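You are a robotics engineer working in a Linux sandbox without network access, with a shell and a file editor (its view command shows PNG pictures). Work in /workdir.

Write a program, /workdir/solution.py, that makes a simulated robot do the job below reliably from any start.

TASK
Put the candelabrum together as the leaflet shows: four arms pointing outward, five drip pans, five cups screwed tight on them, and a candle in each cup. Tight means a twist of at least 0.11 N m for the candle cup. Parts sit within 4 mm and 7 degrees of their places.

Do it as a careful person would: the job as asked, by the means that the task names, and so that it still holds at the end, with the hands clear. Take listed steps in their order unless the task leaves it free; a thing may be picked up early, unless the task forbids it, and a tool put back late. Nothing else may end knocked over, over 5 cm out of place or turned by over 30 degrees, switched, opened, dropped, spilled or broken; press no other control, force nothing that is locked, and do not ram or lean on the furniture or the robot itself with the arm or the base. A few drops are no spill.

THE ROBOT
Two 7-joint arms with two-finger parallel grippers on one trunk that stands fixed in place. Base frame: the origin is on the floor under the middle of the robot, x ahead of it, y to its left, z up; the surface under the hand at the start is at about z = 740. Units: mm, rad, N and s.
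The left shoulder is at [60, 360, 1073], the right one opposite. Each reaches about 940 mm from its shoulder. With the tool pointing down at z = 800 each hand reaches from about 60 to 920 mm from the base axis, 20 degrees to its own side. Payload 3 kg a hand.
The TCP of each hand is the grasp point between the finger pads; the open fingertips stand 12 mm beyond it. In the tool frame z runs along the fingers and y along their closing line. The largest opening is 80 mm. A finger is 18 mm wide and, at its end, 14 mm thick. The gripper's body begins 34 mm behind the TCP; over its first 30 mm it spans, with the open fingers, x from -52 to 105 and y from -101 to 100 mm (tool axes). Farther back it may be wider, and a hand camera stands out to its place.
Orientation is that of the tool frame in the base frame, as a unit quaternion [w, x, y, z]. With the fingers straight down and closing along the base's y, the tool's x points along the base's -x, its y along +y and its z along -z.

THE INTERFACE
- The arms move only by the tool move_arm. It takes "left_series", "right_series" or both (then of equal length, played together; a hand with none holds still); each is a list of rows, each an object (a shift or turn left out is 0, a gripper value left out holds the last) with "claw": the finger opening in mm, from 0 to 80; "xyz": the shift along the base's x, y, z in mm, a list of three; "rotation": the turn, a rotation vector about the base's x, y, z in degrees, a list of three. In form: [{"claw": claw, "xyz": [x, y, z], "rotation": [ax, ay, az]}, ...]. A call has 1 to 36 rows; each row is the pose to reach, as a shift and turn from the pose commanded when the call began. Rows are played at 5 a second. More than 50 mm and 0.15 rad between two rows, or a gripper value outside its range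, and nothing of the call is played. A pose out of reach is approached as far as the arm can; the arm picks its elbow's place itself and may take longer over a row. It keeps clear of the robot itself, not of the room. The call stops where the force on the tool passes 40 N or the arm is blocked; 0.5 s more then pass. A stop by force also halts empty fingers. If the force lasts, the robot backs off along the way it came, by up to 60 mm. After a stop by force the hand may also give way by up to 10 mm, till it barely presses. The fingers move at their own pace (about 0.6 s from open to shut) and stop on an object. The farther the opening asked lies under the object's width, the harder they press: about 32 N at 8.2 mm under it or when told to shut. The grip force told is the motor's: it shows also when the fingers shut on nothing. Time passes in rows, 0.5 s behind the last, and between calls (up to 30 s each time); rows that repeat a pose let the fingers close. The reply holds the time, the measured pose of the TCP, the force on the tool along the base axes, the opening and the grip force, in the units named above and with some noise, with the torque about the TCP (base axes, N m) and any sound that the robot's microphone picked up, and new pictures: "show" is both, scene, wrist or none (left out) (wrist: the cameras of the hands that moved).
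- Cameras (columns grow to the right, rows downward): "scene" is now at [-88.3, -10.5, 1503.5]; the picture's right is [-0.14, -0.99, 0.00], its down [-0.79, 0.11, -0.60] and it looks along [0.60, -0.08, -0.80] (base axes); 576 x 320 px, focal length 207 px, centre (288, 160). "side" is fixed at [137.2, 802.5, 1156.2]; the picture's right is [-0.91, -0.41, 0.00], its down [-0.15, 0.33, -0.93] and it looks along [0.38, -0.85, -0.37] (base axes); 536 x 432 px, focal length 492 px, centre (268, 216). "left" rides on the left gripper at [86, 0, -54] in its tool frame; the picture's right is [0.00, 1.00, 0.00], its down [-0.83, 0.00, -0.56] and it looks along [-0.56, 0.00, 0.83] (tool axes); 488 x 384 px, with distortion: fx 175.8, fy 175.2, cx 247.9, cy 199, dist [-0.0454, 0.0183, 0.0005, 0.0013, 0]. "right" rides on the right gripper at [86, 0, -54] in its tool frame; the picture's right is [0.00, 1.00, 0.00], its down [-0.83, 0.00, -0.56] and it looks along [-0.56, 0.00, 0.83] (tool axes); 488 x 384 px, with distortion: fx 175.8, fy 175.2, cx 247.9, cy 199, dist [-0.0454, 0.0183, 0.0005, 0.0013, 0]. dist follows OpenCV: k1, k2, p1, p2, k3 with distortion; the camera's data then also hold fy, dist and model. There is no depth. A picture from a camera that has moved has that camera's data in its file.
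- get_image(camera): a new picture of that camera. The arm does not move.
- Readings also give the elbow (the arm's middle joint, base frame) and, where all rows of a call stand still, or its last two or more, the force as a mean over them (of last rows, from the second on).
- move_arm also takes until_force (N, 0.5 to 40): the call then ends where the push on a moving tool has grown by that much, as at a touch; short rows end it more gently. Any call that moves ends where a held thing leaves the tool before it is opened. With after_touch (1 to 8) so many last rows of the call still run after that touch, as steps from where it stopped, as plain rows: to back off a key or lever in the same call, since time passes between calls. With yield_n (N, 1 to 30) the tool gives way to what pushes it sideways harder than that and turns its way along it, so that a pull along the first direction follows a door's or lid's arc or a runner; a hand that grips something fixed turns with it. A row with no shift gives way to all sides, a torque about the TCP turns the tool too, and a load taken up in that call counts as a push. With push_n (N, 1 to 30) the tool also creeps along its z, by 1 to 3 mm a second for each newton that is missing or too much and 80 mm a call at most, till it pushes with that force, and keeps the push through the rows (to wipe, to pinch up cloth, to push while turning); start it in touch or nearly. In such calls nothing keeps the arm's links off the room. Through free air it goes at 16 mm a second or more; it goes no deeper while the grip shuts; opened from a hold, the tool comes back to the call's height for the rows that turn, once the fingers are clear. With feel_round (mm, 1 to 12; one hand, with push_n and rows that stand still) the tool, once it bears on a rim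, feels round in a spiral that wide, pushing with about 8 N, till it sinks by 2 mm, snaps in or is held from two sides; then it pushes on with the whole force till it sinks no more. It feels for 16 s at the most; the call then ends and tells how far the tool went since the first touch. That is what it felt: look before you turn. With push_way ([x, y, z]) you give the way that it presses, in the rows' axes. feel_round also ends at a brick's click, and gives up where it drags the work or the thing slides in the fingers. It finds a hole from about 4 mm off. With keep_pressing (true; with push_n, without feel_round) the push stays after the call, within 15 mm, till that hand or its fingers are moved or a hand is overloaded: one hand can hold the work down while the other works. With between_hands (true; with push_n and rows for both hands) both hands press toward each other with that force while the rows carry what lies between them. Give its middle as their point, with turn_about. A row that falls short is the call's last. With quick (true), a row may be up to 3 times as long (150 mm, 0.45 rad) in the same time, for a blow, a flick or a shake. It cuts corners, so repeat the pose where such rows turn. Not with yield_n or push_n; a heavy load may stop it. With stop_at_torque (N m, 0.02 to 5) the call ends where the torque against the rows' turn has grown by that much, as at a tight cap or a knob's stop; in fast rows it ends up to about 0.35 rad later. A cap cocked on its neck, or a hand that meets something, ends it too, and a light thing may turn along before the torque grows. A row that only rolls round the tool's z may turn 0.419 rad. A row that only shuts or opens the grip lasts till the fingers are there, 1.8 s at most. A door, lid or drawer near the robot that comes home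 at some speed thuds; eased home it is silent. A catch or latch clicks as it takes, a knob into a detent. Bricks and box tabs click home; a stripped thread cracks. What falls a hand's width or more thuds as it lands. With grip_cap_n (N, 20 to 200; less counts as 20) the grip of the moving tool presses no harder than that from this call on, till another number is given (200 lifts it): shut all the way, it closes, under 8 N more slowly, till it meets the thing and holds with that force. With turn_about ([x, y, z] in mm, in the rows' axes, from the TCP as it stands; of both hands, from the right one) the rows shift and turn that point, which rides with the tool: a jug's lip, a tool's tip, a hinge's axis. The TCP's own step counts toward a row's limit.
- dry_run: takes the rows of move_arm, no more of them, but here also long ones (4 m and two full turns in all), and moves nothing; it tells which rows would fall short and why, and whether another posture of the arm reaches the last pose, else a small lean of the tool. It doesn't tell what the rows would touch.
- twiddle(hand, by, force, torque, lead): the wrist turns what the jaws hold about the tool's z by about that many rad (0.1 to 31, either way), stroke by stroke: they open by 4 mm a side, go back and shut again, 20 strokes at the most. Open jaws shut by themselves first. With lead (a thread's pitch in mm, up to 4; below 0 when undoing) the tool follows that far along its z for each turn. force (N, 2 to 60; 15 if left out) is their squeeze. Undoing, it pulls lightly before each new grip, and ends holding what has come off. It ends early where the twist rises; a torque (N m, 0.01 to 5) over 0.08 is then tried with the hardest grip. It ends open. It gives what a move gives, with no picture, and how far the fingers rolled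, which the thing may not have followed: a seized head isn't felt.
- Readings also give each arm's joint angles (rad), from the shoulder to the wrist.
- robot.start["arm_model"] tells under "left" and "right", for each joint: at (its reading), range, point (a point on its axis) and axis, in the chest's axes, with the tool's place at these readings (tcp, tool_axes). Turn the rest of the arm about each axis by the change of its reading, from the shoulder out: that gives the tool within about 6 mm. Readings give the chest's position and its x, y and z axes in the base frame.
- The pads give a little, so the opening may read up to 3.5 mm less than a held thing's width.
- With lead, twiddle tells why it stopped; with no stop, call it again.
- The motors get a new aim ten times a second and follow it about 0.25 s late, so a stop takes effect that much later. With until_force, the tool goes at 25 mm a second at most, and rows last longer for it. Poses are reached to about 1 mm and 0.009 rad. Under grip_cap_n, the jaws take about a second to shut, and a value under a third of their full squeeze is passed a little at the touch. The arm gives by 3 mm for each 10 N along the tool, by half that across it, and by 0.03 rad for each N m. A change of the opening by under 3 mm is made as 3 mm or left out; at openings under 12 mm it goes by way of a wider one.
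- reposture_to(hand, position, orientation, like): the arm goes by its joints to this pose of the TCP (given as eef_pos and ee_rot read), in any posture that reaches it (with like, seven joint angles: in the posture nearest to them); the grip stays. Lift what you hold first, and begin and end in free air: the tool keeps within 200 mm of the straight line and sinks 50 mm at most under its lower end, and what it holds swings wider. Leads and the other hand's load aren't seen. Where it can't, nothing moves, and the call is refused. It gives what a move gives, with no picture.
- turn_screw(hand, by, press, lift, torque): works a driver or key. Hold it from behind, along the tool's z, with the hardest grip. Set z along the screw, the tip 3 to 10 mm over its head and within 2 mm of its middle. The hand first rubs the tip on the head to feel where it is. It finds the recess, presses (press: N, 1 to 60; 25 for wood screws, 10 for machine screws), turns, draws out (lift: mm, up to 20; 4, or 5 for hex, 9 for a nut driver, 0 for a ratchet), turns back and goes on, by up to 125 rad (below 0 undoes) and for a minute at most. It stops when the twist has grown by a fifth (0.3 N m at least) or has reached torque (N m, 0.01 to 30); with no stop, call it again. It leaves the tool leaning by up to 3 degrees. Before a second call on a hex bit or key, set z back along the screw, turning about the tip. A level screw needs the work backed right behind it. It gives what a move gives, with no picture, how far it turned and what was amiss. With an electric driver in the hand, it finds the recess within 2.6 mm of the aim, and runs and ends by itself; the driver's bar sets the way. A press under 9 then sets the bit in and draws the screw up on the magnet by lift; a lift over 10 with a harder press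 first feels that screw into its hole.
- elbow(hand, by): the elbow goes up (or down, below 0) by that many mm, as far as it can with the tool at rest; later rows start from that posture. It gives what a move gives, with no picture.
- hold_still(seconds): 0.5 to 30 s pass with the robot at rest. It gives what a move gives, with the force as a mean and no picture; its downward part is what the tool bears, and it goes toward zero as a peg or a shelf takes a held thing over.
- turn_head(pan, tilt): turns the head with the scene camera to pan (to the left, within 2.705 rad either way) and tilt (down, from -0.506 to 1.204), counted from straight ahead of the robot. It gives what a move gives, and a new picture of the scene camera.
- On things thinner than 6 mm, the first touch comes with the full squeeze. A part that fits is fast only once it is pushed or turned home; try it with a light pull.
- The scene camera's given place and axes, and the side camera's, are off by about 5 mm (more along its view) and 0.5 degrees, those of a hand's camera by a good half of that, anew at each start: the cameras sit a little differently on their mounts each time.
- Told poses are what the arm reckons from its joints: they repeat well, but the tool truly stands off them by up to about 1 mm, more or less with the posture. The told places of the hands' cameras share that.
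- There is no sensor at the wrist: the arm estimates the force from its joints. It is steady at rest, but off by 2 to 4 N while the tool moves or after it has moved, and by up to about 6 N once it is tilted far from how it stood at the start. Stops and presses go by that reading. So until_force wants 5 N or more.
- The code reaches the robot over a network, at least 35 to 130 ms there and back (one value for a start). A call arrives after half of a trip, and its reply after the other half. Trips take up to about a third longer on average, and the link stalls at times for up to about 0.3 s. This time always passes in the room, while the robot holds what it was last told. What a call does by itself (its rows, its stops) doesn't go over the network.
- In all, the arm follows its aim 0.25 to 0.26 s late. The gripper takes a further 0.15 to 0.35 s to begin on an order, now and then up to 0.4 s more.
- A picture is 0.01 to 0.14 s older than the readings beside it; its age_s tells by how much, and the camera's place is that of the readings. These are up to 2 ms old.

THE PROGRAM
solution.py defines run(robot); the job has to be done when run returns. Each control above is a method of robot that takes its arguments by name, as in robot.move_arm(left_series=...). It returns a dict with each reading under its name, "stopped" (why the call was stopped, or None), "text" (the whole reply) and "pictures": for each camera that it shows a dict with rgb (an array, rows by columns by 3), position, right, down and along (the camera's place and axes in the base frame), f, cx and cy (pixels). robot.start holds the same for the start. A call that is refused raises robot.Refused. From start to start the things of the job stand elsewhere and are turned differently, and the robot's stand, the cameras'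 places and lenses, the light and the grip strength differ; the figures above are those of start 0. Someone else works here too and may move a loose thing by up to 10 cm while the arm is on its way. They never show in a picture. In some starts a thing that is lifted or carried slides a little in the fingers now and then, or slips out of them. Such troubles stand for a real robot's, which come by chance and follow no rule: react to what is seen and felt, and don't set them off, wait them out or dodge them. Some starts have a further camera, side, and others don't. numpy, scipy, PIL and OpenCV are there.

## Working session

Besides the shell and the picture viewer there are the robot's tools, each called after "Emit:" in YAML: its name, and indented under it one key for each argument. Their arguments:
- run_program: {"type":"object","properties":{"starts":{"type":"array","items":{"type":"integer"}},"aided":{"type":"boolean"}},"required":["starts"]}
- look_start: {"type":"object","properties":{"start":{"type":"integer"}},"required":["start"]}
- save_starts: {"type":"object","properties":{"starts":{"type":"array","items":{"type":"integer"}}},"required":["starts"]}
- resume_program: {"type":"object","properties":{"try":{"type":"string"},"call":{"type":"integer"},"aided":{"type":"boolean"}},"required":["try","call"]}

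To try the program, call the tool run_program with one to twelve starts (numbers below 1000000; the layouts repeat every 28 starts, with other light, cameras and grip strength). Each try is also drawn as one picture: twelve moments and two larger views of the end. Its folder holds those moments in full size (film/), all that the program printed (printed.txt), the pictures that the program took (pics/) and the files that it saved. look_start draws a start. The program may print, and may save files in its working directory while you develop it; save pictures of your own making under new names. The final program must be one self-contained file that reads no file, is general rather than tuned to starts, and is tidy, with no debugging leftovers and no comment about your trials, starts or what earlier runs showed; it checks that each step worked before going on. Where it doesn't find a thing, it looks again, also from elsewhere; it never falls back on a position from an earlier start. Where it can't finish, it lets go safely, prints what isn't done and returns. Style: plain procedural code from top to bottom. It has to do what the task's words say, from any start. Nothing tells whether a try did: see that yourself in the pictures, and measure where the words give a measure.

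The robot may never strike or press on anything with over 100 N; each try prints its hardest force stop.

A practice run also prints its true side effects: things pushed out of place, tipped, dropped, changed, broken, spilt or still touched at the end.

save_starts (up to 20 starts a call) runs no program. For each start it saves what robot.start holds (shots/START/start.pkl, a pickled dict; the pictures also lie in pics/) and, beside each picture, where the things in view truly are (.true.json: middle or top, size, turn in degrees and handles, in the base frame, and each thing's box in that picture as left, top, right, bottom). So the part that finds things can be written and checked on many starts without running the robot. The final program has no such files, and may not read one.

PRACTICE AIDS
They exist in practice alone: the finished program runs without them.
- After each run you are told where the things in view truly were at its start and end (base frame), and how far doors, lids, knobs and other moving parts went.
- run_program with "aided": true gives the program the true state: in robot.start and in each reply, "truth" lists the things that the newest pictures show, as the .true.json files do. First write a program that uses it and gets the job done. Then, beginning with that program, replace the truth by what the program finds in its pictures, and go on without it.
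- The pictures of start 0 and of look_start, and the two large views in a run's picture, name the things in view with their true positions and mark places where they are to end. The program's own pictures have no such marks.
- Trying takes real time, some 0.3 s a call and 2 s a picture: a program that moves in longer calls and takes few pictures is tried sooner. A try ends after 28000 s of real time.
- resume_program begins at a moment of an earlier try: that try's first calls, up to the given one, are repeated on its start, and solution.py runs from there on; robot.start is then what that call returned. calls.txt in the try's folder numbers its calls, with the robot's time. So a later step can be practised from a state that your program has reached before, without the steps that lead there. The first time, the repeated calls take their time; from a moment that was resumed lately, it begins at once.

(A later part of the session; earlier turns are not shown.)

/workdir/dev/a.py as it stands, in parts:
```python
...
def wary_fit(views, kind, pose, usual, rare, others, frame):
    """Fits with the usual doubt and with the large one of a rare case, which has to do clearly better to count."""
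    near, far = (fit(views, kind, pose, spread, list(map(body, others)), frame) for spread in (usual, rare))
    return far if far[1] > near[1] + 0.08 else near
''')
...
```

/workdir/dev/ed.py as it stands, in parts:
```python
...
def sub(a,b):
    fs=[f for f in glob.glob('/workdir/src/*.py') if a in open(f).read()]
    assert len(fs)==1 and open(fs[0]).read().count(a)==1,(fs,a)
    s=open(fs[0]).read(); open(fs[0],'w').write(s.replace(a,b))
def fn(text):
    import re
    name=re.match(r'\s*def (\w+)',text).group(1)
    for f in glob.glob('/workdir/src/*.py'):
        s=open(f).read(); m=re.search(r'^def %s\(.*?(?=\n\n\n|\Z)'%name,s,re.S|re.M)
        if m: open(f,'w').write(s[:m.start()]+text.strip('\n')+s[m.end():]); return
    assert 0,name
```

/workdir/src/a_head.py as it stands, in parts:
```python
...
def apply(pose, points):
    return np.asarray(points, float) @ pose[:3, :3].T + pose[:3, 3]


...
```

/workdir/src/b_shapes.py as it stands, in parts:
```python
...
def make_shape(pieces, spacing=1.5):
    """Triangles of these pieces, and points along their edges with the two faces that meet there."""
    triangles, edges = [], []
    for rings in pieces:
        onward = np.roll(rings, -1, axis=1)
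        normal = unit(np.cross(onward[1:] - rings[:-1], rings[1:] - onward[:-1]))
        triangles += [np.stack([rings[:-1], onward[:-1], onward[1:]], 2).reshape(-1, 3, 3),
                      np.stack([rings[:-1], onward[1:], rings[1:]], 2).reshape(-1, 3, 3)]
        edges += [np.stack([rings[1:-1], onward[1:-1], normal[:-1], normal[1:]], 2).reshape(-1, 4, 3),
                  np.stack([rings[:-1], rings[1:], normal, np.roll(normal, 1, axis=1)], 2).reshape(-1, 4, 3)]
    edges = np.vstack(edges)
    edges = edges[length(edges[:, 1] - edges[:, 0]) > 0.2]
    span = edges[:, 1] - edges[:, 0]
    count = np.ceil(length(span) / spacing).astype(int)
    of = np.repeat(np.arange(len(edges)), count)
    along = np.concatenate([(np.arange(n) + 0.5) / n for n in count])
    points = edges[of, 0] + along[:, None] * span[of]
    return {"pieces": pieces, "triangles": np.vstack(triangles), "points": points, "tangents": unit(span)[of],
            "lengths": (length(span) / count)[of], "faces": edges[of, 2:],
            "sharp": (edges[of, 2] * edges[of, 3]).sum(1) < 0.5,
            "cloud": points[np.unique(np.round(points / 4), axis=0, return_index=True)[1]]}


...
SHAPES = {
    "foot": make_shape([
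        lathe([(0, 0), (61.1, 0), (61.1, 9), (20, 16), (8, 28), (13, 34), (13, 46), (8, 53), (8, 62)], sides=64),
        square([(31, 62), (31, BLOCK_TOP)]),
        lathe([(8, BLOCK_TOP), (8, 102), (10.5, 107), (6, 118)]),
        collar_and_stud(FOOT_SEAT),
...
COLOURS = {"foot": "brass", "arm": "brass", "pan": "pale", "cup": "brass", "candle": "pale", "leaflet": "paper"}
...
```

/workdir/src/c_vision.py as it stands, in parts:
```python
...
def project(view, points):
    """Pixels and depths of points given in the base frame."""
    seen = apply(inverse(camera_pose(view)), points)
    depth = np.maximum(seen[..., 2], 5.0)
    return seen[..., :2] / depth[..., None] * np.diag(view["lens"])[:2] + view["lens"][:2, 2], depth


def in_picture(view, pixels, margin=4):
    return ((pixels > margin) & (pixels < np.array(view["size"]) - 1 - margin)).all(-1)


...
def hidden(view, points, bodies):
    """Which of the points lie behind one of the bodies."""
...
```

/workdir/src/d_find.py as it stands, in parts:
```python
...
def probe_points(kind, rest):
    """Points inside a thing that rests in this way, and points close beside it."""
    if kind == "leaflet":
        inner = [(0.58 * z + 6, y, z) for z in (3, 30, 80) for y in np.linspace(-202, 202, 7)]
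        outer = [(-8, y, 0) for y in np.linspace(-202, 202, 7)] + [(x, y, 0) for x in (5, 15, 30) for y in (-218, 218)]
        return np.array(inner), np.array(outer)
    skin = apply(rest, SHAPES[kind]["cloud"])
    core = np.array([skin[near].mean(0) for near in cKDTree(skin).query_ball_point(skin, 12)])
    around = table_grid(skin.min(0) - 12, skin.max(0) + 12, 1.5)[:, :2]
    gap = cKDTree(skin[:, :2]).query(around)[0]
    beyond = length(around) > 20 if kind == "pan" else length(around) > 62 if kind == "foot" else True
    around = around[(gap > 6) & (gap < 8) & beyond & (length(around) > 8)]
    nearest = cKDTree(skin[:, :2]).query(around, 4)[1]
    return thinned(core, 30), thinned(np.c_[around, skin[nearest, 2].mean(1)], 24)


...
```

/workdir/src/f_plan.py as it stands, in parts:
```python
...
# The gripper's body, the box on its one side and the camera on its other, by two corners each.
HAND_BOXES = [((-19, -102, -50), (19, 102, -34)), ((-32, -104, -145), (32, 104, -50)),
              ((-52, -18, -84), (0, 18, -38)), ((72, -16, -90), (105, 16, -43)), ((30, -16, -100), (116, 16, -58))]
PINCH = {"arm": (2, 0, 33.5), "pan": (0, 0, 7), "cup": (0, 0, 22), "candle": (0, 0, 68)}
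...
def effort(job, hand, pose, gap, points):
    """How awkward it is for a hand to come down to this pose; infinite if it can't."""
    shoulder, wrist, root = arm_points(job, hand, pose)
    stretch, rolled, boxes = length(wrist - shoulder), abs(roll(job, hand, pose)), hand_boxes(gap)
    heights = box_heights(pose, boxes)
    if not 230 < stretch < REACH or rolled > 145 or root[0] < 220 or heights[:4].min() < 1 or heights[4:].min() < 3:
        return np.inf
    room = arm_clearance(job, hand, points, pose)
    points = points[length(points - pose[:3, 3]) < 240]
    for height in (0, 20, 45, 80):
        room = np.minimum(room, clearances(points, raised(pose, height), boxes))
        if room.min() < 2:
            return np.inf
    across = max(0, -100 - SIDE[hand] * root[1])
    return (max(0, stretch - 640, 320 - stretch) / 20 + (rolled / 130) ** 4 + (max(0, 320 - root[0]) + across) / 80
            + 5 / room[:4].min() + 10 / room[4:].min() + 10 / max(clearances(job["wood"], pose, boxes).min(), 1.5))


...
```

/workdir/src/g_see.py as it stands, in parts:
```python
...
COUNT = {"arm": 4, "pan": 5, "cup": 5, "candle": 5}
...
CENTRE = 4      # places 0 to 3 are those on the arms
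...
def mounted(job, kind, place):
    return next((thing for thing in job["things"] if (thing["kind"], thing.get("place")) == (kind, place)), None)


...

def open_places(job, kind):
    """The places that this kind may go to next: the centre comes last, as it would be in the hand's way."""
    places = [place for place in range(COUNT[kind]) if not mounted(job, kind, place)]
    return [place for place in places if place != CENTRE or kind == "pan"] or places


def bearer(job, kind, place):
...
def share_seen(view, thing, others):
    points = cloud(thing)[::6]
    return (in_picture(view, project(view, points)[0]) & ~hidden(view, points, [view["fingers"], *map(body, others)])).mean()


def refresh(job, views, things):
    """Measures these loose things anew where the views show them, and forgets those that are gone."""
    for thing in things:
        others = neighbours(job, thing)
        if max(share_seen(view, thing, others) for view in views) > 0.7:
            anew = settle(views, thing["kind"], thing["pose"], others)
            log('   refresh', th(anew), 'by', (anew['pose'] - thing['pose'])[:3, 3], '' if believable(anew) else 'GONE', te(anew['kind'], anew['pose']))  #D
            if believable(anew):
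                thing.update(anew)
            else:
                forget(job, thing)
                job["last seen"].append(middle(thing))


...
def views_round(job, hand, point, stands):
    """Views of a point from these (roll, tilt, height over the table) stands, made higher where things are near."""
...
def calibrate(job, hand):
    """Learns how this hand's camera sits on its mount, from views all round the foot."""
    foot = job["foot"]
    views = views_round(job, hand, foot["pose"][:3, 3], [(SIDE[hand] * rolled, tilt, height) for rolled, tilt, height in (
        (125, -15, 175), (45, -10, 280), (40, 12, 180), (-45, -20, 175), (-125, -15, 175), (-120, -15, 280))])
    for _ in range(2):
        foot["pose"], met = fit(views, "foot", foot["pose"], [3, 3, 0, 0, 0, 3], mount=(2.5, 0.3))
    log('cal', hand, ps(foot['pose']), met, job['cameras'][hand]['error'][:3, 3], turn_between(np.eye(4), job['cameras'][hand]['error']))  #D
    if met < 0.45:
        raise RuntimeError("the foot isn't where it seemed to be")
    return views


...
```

```bash
cd /workdir && cat src/h_job.py; cat dev/build.py dev/tail.py dev/ed.py
```

```text
# ---------------------------------------------------------------- handling the parts

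# How far a part goes down into its place, and how much of that is left to be screwed.
DEPTH = {"arm": PEG_LENGTH, "pan": STUD_HEIGHT, "cup": STUD_HEIGHT - PAN_FLOOR, "candle": CUP_HEIGHT - CUP_FLOOR}
THREAD = 3.0
TOUCH = 7       # N
TIGHT = 0.2     # N m


def measure_load(job, view):
    """Finds out how the part sits in the fingers now."""
    load, tool = job["load"], view["tool"]
    kind = load["thing"]["kind"]
    if abs(finger_gap(job, load["hand"]) - load["width"]) > 4.5:
        raise RuntimeError(f"the {kind} isn't rightly in the fingers")
    others = list(map(body, neighbours(job, {"kind": kind, "pose": tool @ load["held"]})))
    pose, met = fit([view], kind, tool @ load["held"], [2, 0.5, 2, 1.5, 4, 1.5], others, tool)
    log('   held', kind, 'gap', finger_gap(job, load['hand']), 'met %.2f' % met, 'by', (inverse(tool) @ pose - load['held'])[:3, 3], turn_between(load['held'], inverse(tool) @ pose), te(kind, pose))  #D
    load["held"] = inverse(tool) @ pose
    return met


def pick_up(job, plan):
    """Looks at the part from close by, takes it and lifts it."""
    hand, thing, opening = plan["hand"], plan["thing"], plan["width"] + SPARE
    before = thing["pose"]
    view = look_from(job, hand, raised(plan["grip"], HOVER), claw=opening)
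    refresh(job, [view], [thing] + [other for other in neighbours(job, thing) if any(other is part for part in loose(job))])
    held = inverse(plan["grip"]) @ before
    grip = turn(z=turn_between(before, thing["pose"])[2]) @ plan["grip"]
    grip[:3, 3] = (thing["pose"] @ inverse(held))[:3, 3]
    grip = raised(grip, max(0, 1.5 - box_heights(grip, hand_boxes(opening)).min()))
    if not any(other is thing for other in job["things"]) or length((grip - plan["grip"])[:3, 3]) > 12:
        raise RuntimeError(f"the {thing['kind']} isn't where it was")
    if clearances(obstacles(job, thing), grip, hand_boxes(opening)).min() < 1.5:
        raise RuntimeError(f"there is no room for this grip on the {thing['kind']}")
    go(job, hand, [raised(grip, 32)], stride=15)
    if move(job, hand, [grip], stride=5, until_force=TOUCH + 2) and job["aim"][hand][2, 3] > grip[2, 3] + 3:
        raise RuntimeError(f"the hand met something on its way down to the {thing['kind']}")
    go(job, hand, [job["aim"][hand]], claw=0, hold=2)
    forget(job, thing)
    job["load"] = {**plan, "held": inverse(tool_pose(job, hand)) @ thing["pose"]}
    go(job, hand, [raised(grip, 24)], stride=8)
    measure_load(job, look(job, hand, [within_reach(job, hand, raised(grip, 62))], stride=20))


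def lower(job, hand, goal, depth):
    """Lowers the held part from over the goal till it touches. Returns how far it is from being there."""
    go(job, hand, [raised(goal, depth + 14), raised(goal, depth + 4)], stride=15)
    stopped = move(job, hand, [raised(goal, -8)], stride=2.5, until_force=TOUCH)
    log('   lowered', (tool_pose(job, hand) - goal)[:3, 3], job['now'][hand + '_wrist_force'], bool(stopped))  #D
    if finger_gap(job, hand) < job["load"]["width"] - 5:
        raise RuntimeError(stopped or "the part has left the fingers")
    return tool_pose(job, hand)[2, 3] - goal[2, 3]


def let_go(job):
    """Opens the fingers and lifts the hand. Returns the part and a view of it."""
    load, hand = job["load"], job["load"]["hand"]
    thing = {"kind": load["thing"]["kind"], "pose": tool_pose(job, hand) @ load["held"]}
    go(job, hand, [job["aim"][hand]], claw=load["width"] + SPARE, hold=2)
    job["load"] = None
    job["things"].append(thing)
    go(job, hand, [raised(job["aim"][hand], 25)], stride=10)
    return thing, look(job, hand, [within_reach(job, hand, raised(job["aim"][hand], HOVER - 25))])


def set_down(job):
    """Puts the held part on a free spot of the table."""
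    load, hand = job["load"], job["load"]["hand"]
    job["spots"] = free_spots(job, None)
    cost, goal, _ = best_goal(job, hand, load["thing"], load["held"], load["width"], table_goals, obstacles(job))
    if cost == np.inf:
        goal = shift(*job["spots"][0]) @ down(0)
        lowest = apply(goal @ load["held"], SHAPES[load["thing"]["kind"]]["cloud"])[:, 2].min()
        goal = raised(goal, max(TABLE - lowest, 12))
    log('  set down', pt(goal), cost)  #D
    go(job, hand, route(job, hand, raised(goal, 40)))
    lower(job, hand, goal, 15)
    thing, view = let_go(job)
    refresh(job, [view], [thing])


def measure_mounted(job, view, thing, height=0.3):
    """Measures the foot or a part on it anew, with this doubt in its height; what is joined to it moves along.
    Returns how far it stands over its place, which is infinite if the view doesn't show it."""
    kind, others = thing["kind"], neighbours(job, thing)
    if job["load"]:
        others.append({"kind": job["load"]["thing"]["kind"], "pose": view["tool"] @ job["load"]["held"]})
    spread = {"foot": [2, 2, height, 0, 0, 1], "arm": [1.5, 1.5, height, 0, 0, 2.5]}.get(kind, [3, 3, height, 0, 0, 0])
    pose, met = fit([view], kind, thing["pose"], spread, list(map(body, others)), shift(*thing["pose"][:3, 3]))
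    log('   mounted', kind, ps(pose), 'met %.2f match %.2f' % (met, colour_match([view], kind, pose, others)), 'by', (pose - thing['pose'])[:3, 3], te(kind, pose))  #D
    if met < 0.35:
        return np.inf
    proud = pose[2, 3] - thing["pose"][2, 3]
    change = raised(pose, -proud) @ inverse(thing["pose"])
    for part in job["things"]:
        if part is thing or "place" in part and (kind == "foot" or part["place"] == thing["place"] and part["kind"] != "arm"):
            part["pose"] = change @ part["pose"]
    return proud


def put_in(job):
    """Puts the held part into its place, lets go and sees that it sits there."""
    load, hand, place = job["load"], job["load"]["hand"], job["load"]["place"]
    kind, goal = load["thing"]["kind"], load["goal"]
    proud = THREAD if kind == "cup" else 0
    for attempt in range(3):
        ahead = 0 if kind == "arm" else 25 * np.cross(goal[:3, 1], UP)
        view = look_from(job, hand, shift(*ahead + (DEPTH[kind] + 25) * UP) @ goal)
        measure_load(job, view)
        if abs(measure_mounted(job, view, bearer(job, kind, place))) > 4:
            raise RuntimeError(f"the place for the {kind} isn't where it was")
        target = seat(job, kind, place)
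        spin = 0 if kind == "arm" else heading(goal[:, 1]) - heading((target @ inverse(load["held"]))[:, 1])
        goal = raised(target @ turn(z=spin) @ inverse(load["held"]), proud)
        log('   goal', pt(goal), 'target', ps(target))  #D
        if clearances(obstacles(job), goal, hand_boxes(load["width"] + SPARE)).min() < 0.5:
            raise RuntimeError(f"the {kind} sits too far askew in the fingers")
        left = lower(job, hand, goal, DEPTH[kind] - proud)
        if left > 3:
            move(job, hand, [job["aim"][hand]], hold=2, push_n=9, feel_round=3, push_way=[0, 0, -1])
            note_reply(job, hand, job["now"])
            log('   FELT', (tool_pose(job, hand) - goal)[:3, 3], job['now'][hand + '_wrist_force'])  #D
            left = job["aim"][hand][2, 3] - goal[2, 3]
        if abs(left) < 4:
            break
        go(job, hand, [raised(job["aim"][hand], DEPTH[kind] + 10 - left)], stride=8)
    else:
        raise RuntimeError(f"the {kind} won't go into its place")
    if kind == "candle":
        true = true_place(job, kind, place)
        across = true[:3, 1] * (place != CENTRE)
        move(job, hand, [shift(*across * (across @ (true - target)[:3, 3])) @ job["aim"][hand]], stride=2,
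             until_force=TOUCH)
    thing, view = let_go(job)
    thing.update(place=place, pose=bearer(job, kind, place)["pose"] @ seat_offset(kind, place))
    if abs(measure_mounted(job, view, thing, 2.5) - proud) > 4:
        raise RuntimeError(f"the {kind} doesn't sit in its place")


def tighten(job, cup):
    """Screws a cup down till the twist has risen to TIGHT."""
    points, opening = obstacles(job, cup), WIDTH["cup"] + SPARE
    over = shift(*apply(cup["pose"], PINCH["cup"]) + 4 * UP)
    stands = {hand: over @ down(azimuth(job, hand, over) - 45 * SIDE[hand]) for hand in HANDS}
    hand = min(HANDS, key=lambda hand: effort(job, hand, stands[hand], opening, points)
               + length((job["aim"][hand] - over)[:3, 3]) / 500)
    if measure_mounted(job, look_from(job, hand, raised(stands[hand], HOVER), claw=opening), cup, 2.5) > THREAD + 4:
        raise RuntimeError("the cup isn't on its stud")
    grip = stands[hand]
    grip[:3, 3] = apply(cup["pose"], PINCH["cup"]) + 4 * UP
    go(job, hand, [raised(grip, 24)], stride=15)
    go(job, hand, [grip], stride=5, until_force=TOUCH + 2)
    for _ in range(4):
        note_reply(job, hand, job["robot"].twiddle(hand=hand, by=25, force=20, torque=TIGHT, lead=1.0))
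        log('   twiddle', hand, job['now'].get('fingers rolled'), job['now'].get('strokes'), (tool_pose(job, hand) - grip)[:3, 3], finger_gap(job, hand))  #D
        if job["now"]["stopped"]:
            break
    tight = "rose to the torque" in str(job["now"]["stopped"])
    go(job, hand, [raised(job["aim"][hand], 25)], stride=10)
    view = look(job, hand, [within_reach(job, hand, raised(grip, HOVER))])
    if measure_mounted(job, view, cup, 2.5) > 4 or not tight:
        raise RuntimeError("the cup didn't get tight")
    cup["tight"] = True


# ---------------------------------------------------------------- the job

def hemmed_in(job, thing):
    """Whether the parts that are mounted before this one would keep the hands from it."""
    points = np.vstack([obstacles(job, thing), *map(cloud, finished(job, ORDER[:ORDER.index(thing["kind"]) + 1]))])
    return not any(effort(job, hand, pose, width + SPARE, points) < 4 for _, width, poses in grips(thing, (-24, -12, 0, 12), [0])
                   for pose in poses for hand in HANDS)


def next_step(job):
    """Does the next thing that is to be done. Returns False when there is none."""
    if not job["surveyed"]:
        survey(job)
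        return True
    slack = [cup for cup in job["things"] if cup["kind"] == "cup" and "place" in cup and "tight" not in cup]
    if slack:
        log('TIGHTEN', slack[0]['place'])  #D
        tighten(job, slack[0])
        return True
    kind = next((kind for kind in ORDER if open_places(job, kind)), None)
    if kind is None:
        return False
    if missing(job) and (job["last seen"] or job["scans"] < 2 or not loose(job, [kind])):
        log('SEARCH', missing(job), job['last seen'])  #D
        search(job)
        if not loose(job, [kind]):
            raise RuntimeError(f"no {kind} was found")
        return True
    centre = job["foot"]["pose"][:3, 3]
    near = [thing for thing in loose(job) if length(middle(thing) - centre) < 200 and hemmed_in(job, thing)]
    parts = sorted(loose(job, [kind]), key=lambda thing: (not any(thing is other for other in near), -middle(thing)[1]))
    choices = [(thing, table_goals) for thing in near if thing["kind"] != kind and kind == "arm"]
    for thing, goals in choices + list(product(parts, (seat_goals, table_goals))):
        if goals is table_goals:
            job["spots"] = free_spots(job, thing)
        plan = make_plan(job, thing, goals)
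        if plan:
            log('PLAN', th(thing), plan['hand'], pt(plan['grip']), '->', plan['place'], pt(plan['goal']), 'cost %.1f' % plan['cost'])  #D
            pick_up(job, plan)
            (set_down if plan["place"] is None else put_in)(job)
            return True
        log('no plan', th(thing), goals.__name__)  #D
    raise RuntimeError(f"no hand gets at a {kind}")


def recover(job):
    """After a mishap: lifts the hands and puts down what is still held."""
    load = job["load"]
    if load and finger_gap(job, load["hand"]) < 4:
        job["last seen"].append(job["aim"][load["hand"]][:3, 3])
        job["load"] = None
    for hand in HANDS:
        if job["aim"][hand][2, 3] < TABLE + 260:
            move(job, hand, [within_reach(job, hand, raised(job["aim"][hand], 40))], stride=10)
    if job["load"]:
        set_down(job)


def run(robot):
    chest = np.array(robot.start["chest position"])
    job = {"robot": robot, "now": robot.start, "aim": {}, "things": [], "wood": np.zeros((0, 3)), "load": None,
           "shoulder": {hand: chest + robot.start["arm_model"][hand]["point"][0] for hand in HANDS},
           "cameras": {hand: {"error": np.eye(4)} for hand in HANDS}, "last seen": [], "scans": 0, "surveyed": False,
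           "random": np.random.default_rng(0), "whim": 0.0}
    job.update(DEV.get('resume', {}))  #D
    for hand in HANDS:
        note_reply(job, hand, robot.start)
    mishaps, upset = 0, False
    for _ in range(120):
        try:
            if upset:
                recover(job)
            upset = False
            checkpoint(job)  #D
            if not next_step(job):
                break
        except (RuntimeError, robot.Refused) as trouble:
            log('TROUBLE', trouble)  #D
            mishaps, upset = mishaps + 1, True
            if mishaps > 6:
                break
    print({kind: len(open_places(job, kind)) for kind in ORDER}, mishaps)
import glob,sys,re
src=''.join(open(f).read() for f in sorted(glob.glob('/workdir/src/*.py')))
if sys.argv[1:]==['final']:
    src=''.join(l for l in src.splitlines(True) if not l.rstrip().endswith('#D')).rstrip()+'\n'
else:
    for f in sys.argv[1:]:
        if f.endswith('.py'): src+='\n'+open(f).read()
    src+=open('/workdir/dev/tail.py').read()
    for f in sys.argv[1:]:
        if f.endswith('.pkl'): src+="DEV['resume']=pickle.load(open('/workdir/%s','rb')); DEV['n']=%d\n"%(f,int(re.findall(r'job(\d+)',f)[0]))
open('/workdir/solution.py','w').write(src); compile(src,'s','exec'); print(len(src.splitlines()),'lines')

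import pickle, time
np.set_printoptions(precision=2, suppress=True, linewidth=200)
DEV = {'n': 0, 't': 0.0, 'job': None, 'truth': []}
def ps(T):
    return '(%.1f %.1f %.1f yaw %.1f sl %.1f)' % (*T[:3, 3], heading(T[:, 0]), slant(T))
def pt(T):
    y = heading(T[:3, 1]) - 90; z = (turn(z=-y) @ T)[:3, 2]
    return '(%.1f %.1f %.1f yaw %.0f tilt %.0f lean %.0f)' % (*T[:3, 3], wrap(y), np.degrees(np.arctan2(z[0], -z[2])), np.degrees(np.arcsin(T[2, 1])))
def th(t):
    return '%s%s m%.2f c%.2f' % (t['kind'], ps(t['pose']), t.get('met', -1), t.get('match', -1))
def log(*a):
    print('[%d %.0f]' % (DEV['n'], DEV['t']), *a, file=open('log.txt', 'a'))
def checkpoint(job):
    pickle.dump({k: v for k, v in job.items() if k not in ('robot', 'now', 'views')}, open('job%03d.pkl' % DEV['n'], 'wb'))
class Proxy:
    def __init__(s, robot): s.r = robot; s.start = robot.start; s.Refused = robot.Refused
    def __getattr__(s, name):
        def call(**kw):
            DEV['n'] += 1
            r = getattr(s.r, name)(**kw)
            DEV['t'] = r.get('time_s', DEV['t'])
            if r.get('stopped') and 'as much as was asked' not in r['stopped']: log('   STOP', name, r['stopped'])
            snd = [l for l in r['text'].split('\n') if any(w in l for w in ('sound', 'heard', 'thud', 'click', 'crack'))]
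            if snd: log('   SOUND', snd)
            if r.get('pictures'):
                pickle.dump(r, open('v%03d.pkl' % DEV['n'], 'wb')); DEV['truth'] = r.get('truth', [])
            return r
        return call
CEN = {'arm': (46, 0, 23), 'pan': (0, 0, 6), 'cup': (0, 0, 16), 'candle': (0, 0, 45)}
def te(kind, T):
    L = [t for t in DEV['truth'] if t['name'].endswith(kind)]
    if not L: return ''
    c = apply(T, CEN[kind]); e = c - min(L, key=lambda t: length(c - t['centre']))['centre']
    return 'ERR %s' % e.round(1) if length(e) < 25 else ''
_fit = fit
def fit(views, kind, pose, spread, others=(), frame=None, mount=(0, 0)):
    r = _fit(views, kind, pose, spread, others, frame, mount)
    if len(views) == 1:
        import sys
        pickle.dump((DEV['n'], sys._getframe(1).f_code.co_name, kind, pose, spread, [(next(k for k in SHAPES if SHAPES[k] is s), T) for s, T in others], frame, r), open('fits.pkl', 'ab'))
    return r
_run = run
def run(robot):
    t = time.process_time()
    try: _run(Proxy(robot))
    finally: log('END cpu %.0f' % (time.process_time() - t))
import glob
def sub(a,b):
    fs=[f for f in glob.glob('/workdir/src/*.py') if a in open(f).read()]
    assert len(fs)==1 and open(fs[0]).read().count(a)==1,(fs,a)
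    s=open(fs[0]).read(); open(fs[0],'w').write(s.replace(a,b))
def fn(text):
    import re
    name=re.match(r'\s*def (\w+)',text).group(1)
    for f in glob.glob('/workdir/src/*.py'):
        s=open(f).read(); m=re.search(r'^def %s\(.*?(?=\n\n\n|\Z)'%name,s,re.S|re.M)
        if m: open(f,'w').write(s[:m.start()]+text.strip('\n')+s[m.end():]); return
    assert 0,name
```

```bash
cd /workdir && cat dev/core.py dev/pv.py && ls runs | tail -30 && du -sh runs && df -h /workdir | tail -1 && cat dev/x_thread.py | head -80
```

```text
import glob,pickle,os,sys,time,json
for _f in sorted(glob.glob('/workdir/src/*.py')): exec(compile(open(_f).read(),_f,'exec'))
np.set_printoptions(precision=2,suppress=True,linewidth=170)
def tool_from_cam(p):
    told=np.eye(4); told[:3]=np.column_stack([p[n] for n in ('right','down','along','position')])
    M=np.eye(4); M[:3]=np.column_stack([[0,1,0],[-0.8268,0,-0.5625],[-0.5625,0,0.8268],[86,0,-54]])
    return told@inverse(M)
def pk(f,gap,cam):
    r=pickle.load(open(f,'rb')); p=list(r['pictures'].values())[0]
    return make_view(p,tool_from_cam(p),gap,cam)
def ps(T):
    return '(%.2f %.2f %.2f yaw %.1f slant %.1f)'%(*T[:3,3],heading(T[:,0]),slant(T))
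def draw(view,items,size=440,half=None,others=(),fingers=False,label=''):
    shp=lambda k:SHAPES[k] if isinstance(k,str) else k
    px=project(view,apply(items[0][1],shp(items[0][0])['cloud']))[0]
    px=np.clip(px,0,view['size'])
    c=(px.min(0)+px.max(0))/2; half=half or max((px.max(0)-px.min(0)).max()/2*1.15,15)
    s=size/(2*half); A=np.array([[s,0,size/2-s*c[0]],[0,s,size/2-s*c[1]]])
    im=np.clip(cv2.warpAffine(view['rgb'],A,(size,size),flags=cv2.INTER_CUBIC)*1.25,0,255).astype(np.uint8)[...,::-1].copy()
    for (k,T),col in zip(items,[(0,0,255),(255,0,0),(0,255,0),(255,0,255)]*9):
        P,_,w=visible_edges(view,shp(k),T,others)
        for u in project(view,P)[0]*s+A[:,2]: cv2.circle(im,tuple(int(round(x*4)) for x in u),3,col,-1,cv2.LINE_AA,2)
    if fingers:
        m=cv2.warpAffine(silhouette(view,[view['fingers']]),A,(size,size),flags=cv2.INTER_NEAREST)
        cv2.drawContours(im,cv2.findContours(m,cv2.RETR_LIST,cv2.CHAIN_APPROX_NONE)[0],-1,(0,255,0),1)
    cv2.putText(im,label,(3,14),0,0.45,(255,255,255),1,cv2.LINE_AA)
    return im
def sheet(ims,cols,f='/workdir/view/a.png'):
    ims=list(ims)
    while len(ims)%cols: ims.append(ims[0]*0)
    cv2.imwrite(f,np.vstack([np.hstack(ims[i:i+cols]) for i in range(0,len(ims),cols)]))
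def truth0(s):
    T={}
    for f in glob.glob(f'/workdir/shots/{s%28}/pics/*.true.json'):
        for t in json.load(open(f))['things']: T[(t['name'],tuple(t['centre']))]=t
    return list(T.values())
CEN={'arm':(46,0,23),'pan':(0,0,6),'cup':(0,0,16),'candle':(0,0,45)}
def terr(th,truth):
    c=apply(th['pose'],CEN[th['kind']]); L=[t for t in truth if t['name'].endswith(th['kind'])]
    t=min(L,key=lambda t:length(c-t['centre'])); e=c-t['centre']
    if length(e)>25: return None
    return np.r_[e,wrap(heading(th['pose'][:,0])-t['yaw']) if th['kind']=='arm' else 0]
_t=open('/workdir/dev/tail.py').read()
exec(_t[:_t.index('def log')])
QUIET=False
def log(*a):
    if not QUIET: print(*a)
def checkpoint(job): pass
def lv(d,n,job):
    r=pickle.load(open(f'{d}/v{n:03d}.pkl','rb')); h=list(r['pictures'])[0]; j={'now':r}
    v=make_view(r['pictures'][h],tool_pose(j,h),finger_gap(j,h),job['cameras'][h]); v['truth']=r.get('truth'); v['hand']=h
    return v
def lj(d,n=9999):
    f=max((f for f in glob.glob(d+'/job*.pkl') if int(f.split('job')[-1][:-4])<=n),key=lambda f:int(f.split('job')[-1][:-4]))
    return pickle.load(open(f,'rb'))
te=lambda *a:''
import sys,pickle,cv2,numpy as np
d=sys.argv[1]; ims=[]
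for n in sys.argv[2:]:
    if '/' in n: d=n; continue
    r=pickle.load(open(f'{d}/v{int(n):03d}.pkl','rb')); p=list(r['pictures'].values())[0]
    im=np.clip(p['rgb'][...,::-1]*1.15,0,255).astype(np.uint8)[:320].copy(); cv2.putText(im,n,(3,14),0,0.5,(255,255,255),1); ims.append(im)
c=min(3,len(ims))
while len(ims)%c: ims.append(ims[0]*0)
cv2.imwrite('view/a.png',np.vstack([np.hstack(ims[i:i+c]) for i in range(0,len(ims),c)]))
007_start0
007_start1
007_start2
007_start3
007_start4
007_start5
007_start6
007_start7
007_start8
007_start9
008_start0
008_start1
008_start2
008_start3
008_start4
008_start5
009_start0
009_start1
010_start0
010_start1
011_start0
012_start0
013_start0
013_start2
013_start3
014_start3
014_start4
015_start5
015_start6
015_start7
1.2G	runs
/dev/vda        252G  2.7G   79G   4% /
_put_in = put_in
_loose = loose
def loose(job, kinds=ORDER):
    return [t for t in _loose(job, kinds) if not t.get('done')]
def ident(job, kind, pose):
    L = [t for t in job['robot'].start['truth'] if t['name'].endswith(kind)]
    return next((i + 1 for i, t in enumerate(L) if length(apply(pose, CEN[kind]) - t['centre']) < 15), '?')
def put_in(job):
    load, hand = job["load"], job["load"]["hand"]
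    kind = load['thing']['kind']
    log('IDENT', kind, ident(job, kind, load['thing']['pose']), '->', load['place'])
    if kind != 'cup': return _put_in(job)
    for place in range(5):
        cost, goal, _ = best_goal(job, hand, load['thing'], load['held'], load['width'], lambda *a: [(0, seat(job, kind, place) @ turn(z=s) @ inverse(load['held']), place) for s in range(0, 360, 20)], obstacles(job))
        if cost == np.inf: log('TRY', place, 'unreachable'); continue
        view = look_from(job, hand, shift(*25 * np.cross(goal[:3, 1], UP) + (DEPTH[kind] + 25) * UP) @ goal)
        measure_load(job, view); measure_mounted(job, view, bearer(job, kind, place))
        target = seat(job, kind, place)
        spin = heading(goal[:, 1]) - heading((target @ inverse(load["held"]))[:, 1])
        goal = raised(target @ turn(z=spin) @ inverse(load["held"]), THREAD)
        left = first = lower(job, hand, goal, DEPTH[kind] - THREAD)
        if left > 3:
            move(job, hand, [job["aim"][hand]], hold=2, push_n=6, feel_round=2, push_way=[0, 0, -1])
            note_reply(job, hand, job["now"])
            log('   FELT', (tool_pose(job, hand) - goal)[:3, 3], job['now'][hand + '_wrist_force'])
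            move(job, hand, [raised(job['aim'][hand], 2)], stride=2)
            move(job, hand, [raised(job['aim'][hand], -14)], stride=2, until_force=TOUCH)
            left = (tool_pose(job, hand) - goal)[2, 3]
        log('TRY', place, '%.1f %.1f' % (first, left))
        move(job, hand, [turn(*[0, 0, 0]) @ shift(*target[:3, 3]) @ turn(z=40) @ shift(*-target[:3, 3]) @ job['aim'][hand]], stride=30)
        go(job, hand, [raised(job['aim'][hand], 20)], stride=3)
    set_down(job)
    job['things'][-1]['done'] = True
    if not loose(job, ['cup']): raise SystemExit
```

```bash
cd /workdir && cp -r src dev/src_ctx3 && cd dev && cat > e1.py <<'EOF'
from ed import *
sub('''    points = edges[of, 0] + along[:, None] * span[of]
''','''    points = edges[of, 0] + along[:, None] * span[of]
    skin = points[np.unique(np.round(points / 4), axis=0, return_index=True)[1]]
''')
sub('''            "sharp": (edges[of, 2] * edges[of, 3]).sum(1) < 0.5,
            "cloud": points[np.unique(np.round(points / 4), axis=0, return_index=True)[1]]}
''','''            "sharp": (edges[of, 2] * edges[of, 3]).sum(1) < 0.5, "cloud": skin,
            "core": np.array([skin[near].mean(0) for near in cKDTree(skin).query_ball_point(skin, 12)])}
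''')
sub('''    skin = apply(rest, SHAPES[kind]["cloud"])
    core = np.array([skin[near].mean(0) for near in cKDTree(skin).query_ball_point(skin, 12)])
''','''    skin, core = apply(rest, SHAPES[kind]["cloud"]), apply(rest, SHAPES[kind]["core"])
''')
sub('near[1] + 0.08 else','near[1] + 0.05 else')
sub('''HAND_BOXES = [((-19, -102, -50), (19, 102, -34)), ((-32, -104, -145), (32, 104, -50)),
              ((-52, -18, -84), (0, 18, -38)), ((72, -16, -90), (105, 16, -43)), ((30, -16, -100), (116, 16, -58))]''',
'''HAND_BOXES = [((-22, -102, -50), (22, 102, -34)), ((-33, -104, -145), (33, 104, -46)),
              ((-52, -30, -84), (0, 30, -36)), ((-44, -65, -100), (0, 65, -38)),
              ((72, -16, -90), (105, 16, -43)), ((30, -16, -100), (116, 16, -58))]''')
sub('''        if room.min() < 2:
''','''        if room[:4].min() < 2 or room[4:].min() < 3.5:
''')
sub('''    foot = job["foot"]
    views = views_round(job, hand, foot''','''    foot, job["cameras"][hand]["error"] = job["foot"], np.eye(4)
    views = views_round(job, hand, foot''')
fn('''
def open_places(job, kind):
    """The places that this kind may go to next. The middle candle comes last, as it would be in the hand's way."""
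    places = [place for place in range(COUNT[kind]) if not mounted(job, kind, place)]
    return [place for place in places if (kind, place) != ("candle", CENTRE)] or places
''')
fn('''
def colour_seen(view, thing, others):
    """How much of a thing the view could show, and how much of that has the thing's colour."""
    points = apply(thing["pose"], SHAPES[thing["kind"]]["core"][::4])
    pixels = project(view, points)[0]
    seen = in_picture(view, pixels) & ~hidden(view, points, [view["fingers"], *map(body, others)])
    column, row = np.round(pixels[seen]).astype(int).T
    return seen.mean(), view[COLOURS[thing["kind"]]][row, column].sum() / max(seen.sum(), 1)
''')
sub('max(share_seen(view, thing, others) for','max(colour_seen(view, thing, others)[0] for')
EOF
python3 e1.py; cd ..; grep -h "mounted\|lowered\|FELT" runs/014_start3/log.txt | cut -c1-150 | head -70
```

```text
[34 96]    mounted foot (495.2 -100.1 739.6 yaw 45.0 sl 0.0) met 0.84 match 0.97 by [0.3  0.08 0.04] 
[36 101]    lowered [-0.16 -0.27  0.57] [1.2, 0.4, -0.8] True
[39 104]    mounted arm (480.4 -85.3 801.6 yaw 135.2 sl 0.9) met 0.76 match 0.98 by [ 0.11  0.24 -0.6 ] ERR [-0.3 -0.5 -0. ]
[48 119]    mounted arm (481.2 -84.3 802.5 yaw 136.0 sl 1.2) met 0.75 match 0.93 by [0.74 1.01 0.89] ERR [0.1 0.2 0.9]
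[50 123]    lowered [ 0.38  0.03 -1.05] [0.5, 0.0, 1.7] True
[53 126]    mounted pan (418.2 -22.6 834.4 yaw -45.2 sl 1.1) met 0.63 match 0.95 by [-0.01 -0.12  0.15] ERR [ 0.2 -0.5  0.4]
[62 139]    mounted foot (494.7 -100.0 740.2 yaw 44.8 sl 0.0) met 0.72 match 0.98 by [-0.5   0.06  0.55] 
[64 143]    lowered [ 0.26 -0.21  0.19] [1.8, 0.4, -0.7] True
[67 146]    mounted pan (494.9 -100.3 861.9 yaw 24.8 sl 0.3) met 0.77 match 0.99 by [-0.11 -0.13 -0.48] ERR [-0.2 -0.3 -0.1]
[84 183]    mounted pan (494.6 -99.7 862.0 yaw 24.8 sl 0.2) met 0.71 match 0.83 by [-0.29  0.6   0.09] ERR [-0.4  0.3  0. ]
[188 347]    mounted cup (494.8 -100.2 867.1 yaw -15.0 sl 0.1) met 0.84 match 0.84 by [ 0.42 -0.15 -1.68] ERR [-0.2 -0.1  0.1]
[189 348]    mounted cup (494.6 -100.2 867.6 yaw -15.0 sl 0.2) met 0.82 match 0.89 by [-0.22 -0.07  0.56] ERR [-0.3 -0.2  0.6]
[195 441]    mounted cup (494.8 -100.1 864.0 yaw -15.0 sl 0.0) met 0.80 match 0.84 by [ 0.16  0.18 -3.64] ERR [-0.2 -0.1 -0. ]
[204 455]    mounted pan (417.9 -22.9 833.9 yaw -45.2 sl 0.9) met 0.73 match 0.94 by [-0.33 -0.3  -0.49] ERR [-1.1  0.2 -0.1]
[287 565]    mounted cup (417.3 -22.5 839.5 yaw 15.0 sl 0.9) met 0.80 match 0.92 by [-0.51  0.21  0.22] ERR [-0.7 -0.3 -0.5]
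[288 566]    mounted cup (417.4 -22.8 839.5 yaw 15.0 sl 1.2) met 0.81 match 0.93 by [ 0.12 -0.29  0.  ] ERR [-0.6 -0.5 -0.5]
[294 656]    mounted cup (417.6 -23.4 836.9 yaw 15.1 sl 1.4) met 0.79 match 0.89 by [ 0.19 -0.58 -2.66] ERR [-0.6 -1.1 -0.1]
[303 671]    mounted cup (494.8 -100.2 864.2 yaw -15.0 sl 0.1) met 0.81 match 0.00 by [ 0.04 -0.15  0.16] ERR [-1.2 -0.2  0.2]
[305 675]    lowered [0.17 0.34 0.18] [-1.1, -1.2, 0.8] True
[309 679]    mounted candle (495.4 -100.6 878.8 yaw 45.0 sl 0.2) met 0.90 match 0.90 by [ 0.14 -0.6   0.45] ERR [-0.6  0.3 -0.2]
[318 694]    mounted cup (417.0 -23.1 836.9 yaw 15.1 sl 1.0) met 0.80 match 0.80 by [-0.64  0.33  0.02] ERR [-1.2  0.2 -0.1]
[320 698]    lowered [-0.11  0.93 -0.27] [0.0, -0.2, 2.4] True
[324 702]    mounted candle (417.2 -21.2 850.3 yaw 54.8 sl 0.9) met 0.73 match 0.77 by [ 0.06  0.93 -0.61] ERR [-0.4  1.1 -0.7]Traceback (most recent call last):
  File "/workdir/dev/e1.py", line 33, in <module>
    fn('''
    ~~^^^^
    def colour_seen(view, thing, others):
    ^^^^^^^^^^^^^^^^^^^^^^^^^^^^^^^^^^^^^
    ...<5 lines>...
        return seen.mean(), view[COLOURS[thing["kind"]]][row, column].sum() / max(seen.sum(), 1)
        ^^^^^^^^^^^^^^^^^^^^^^^^^^^^^^^^^^^^^^^^^^^^^^^^^^^^^^^^^^^^^^^^^^^^^^^^^^^^^^^^^^^^^^^^
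    ''')
    ^^^^
  File "/workdir/dev/ed.py", line 12, in fn
    assert 0,name
           ^
AssertionError: colour_seen
```

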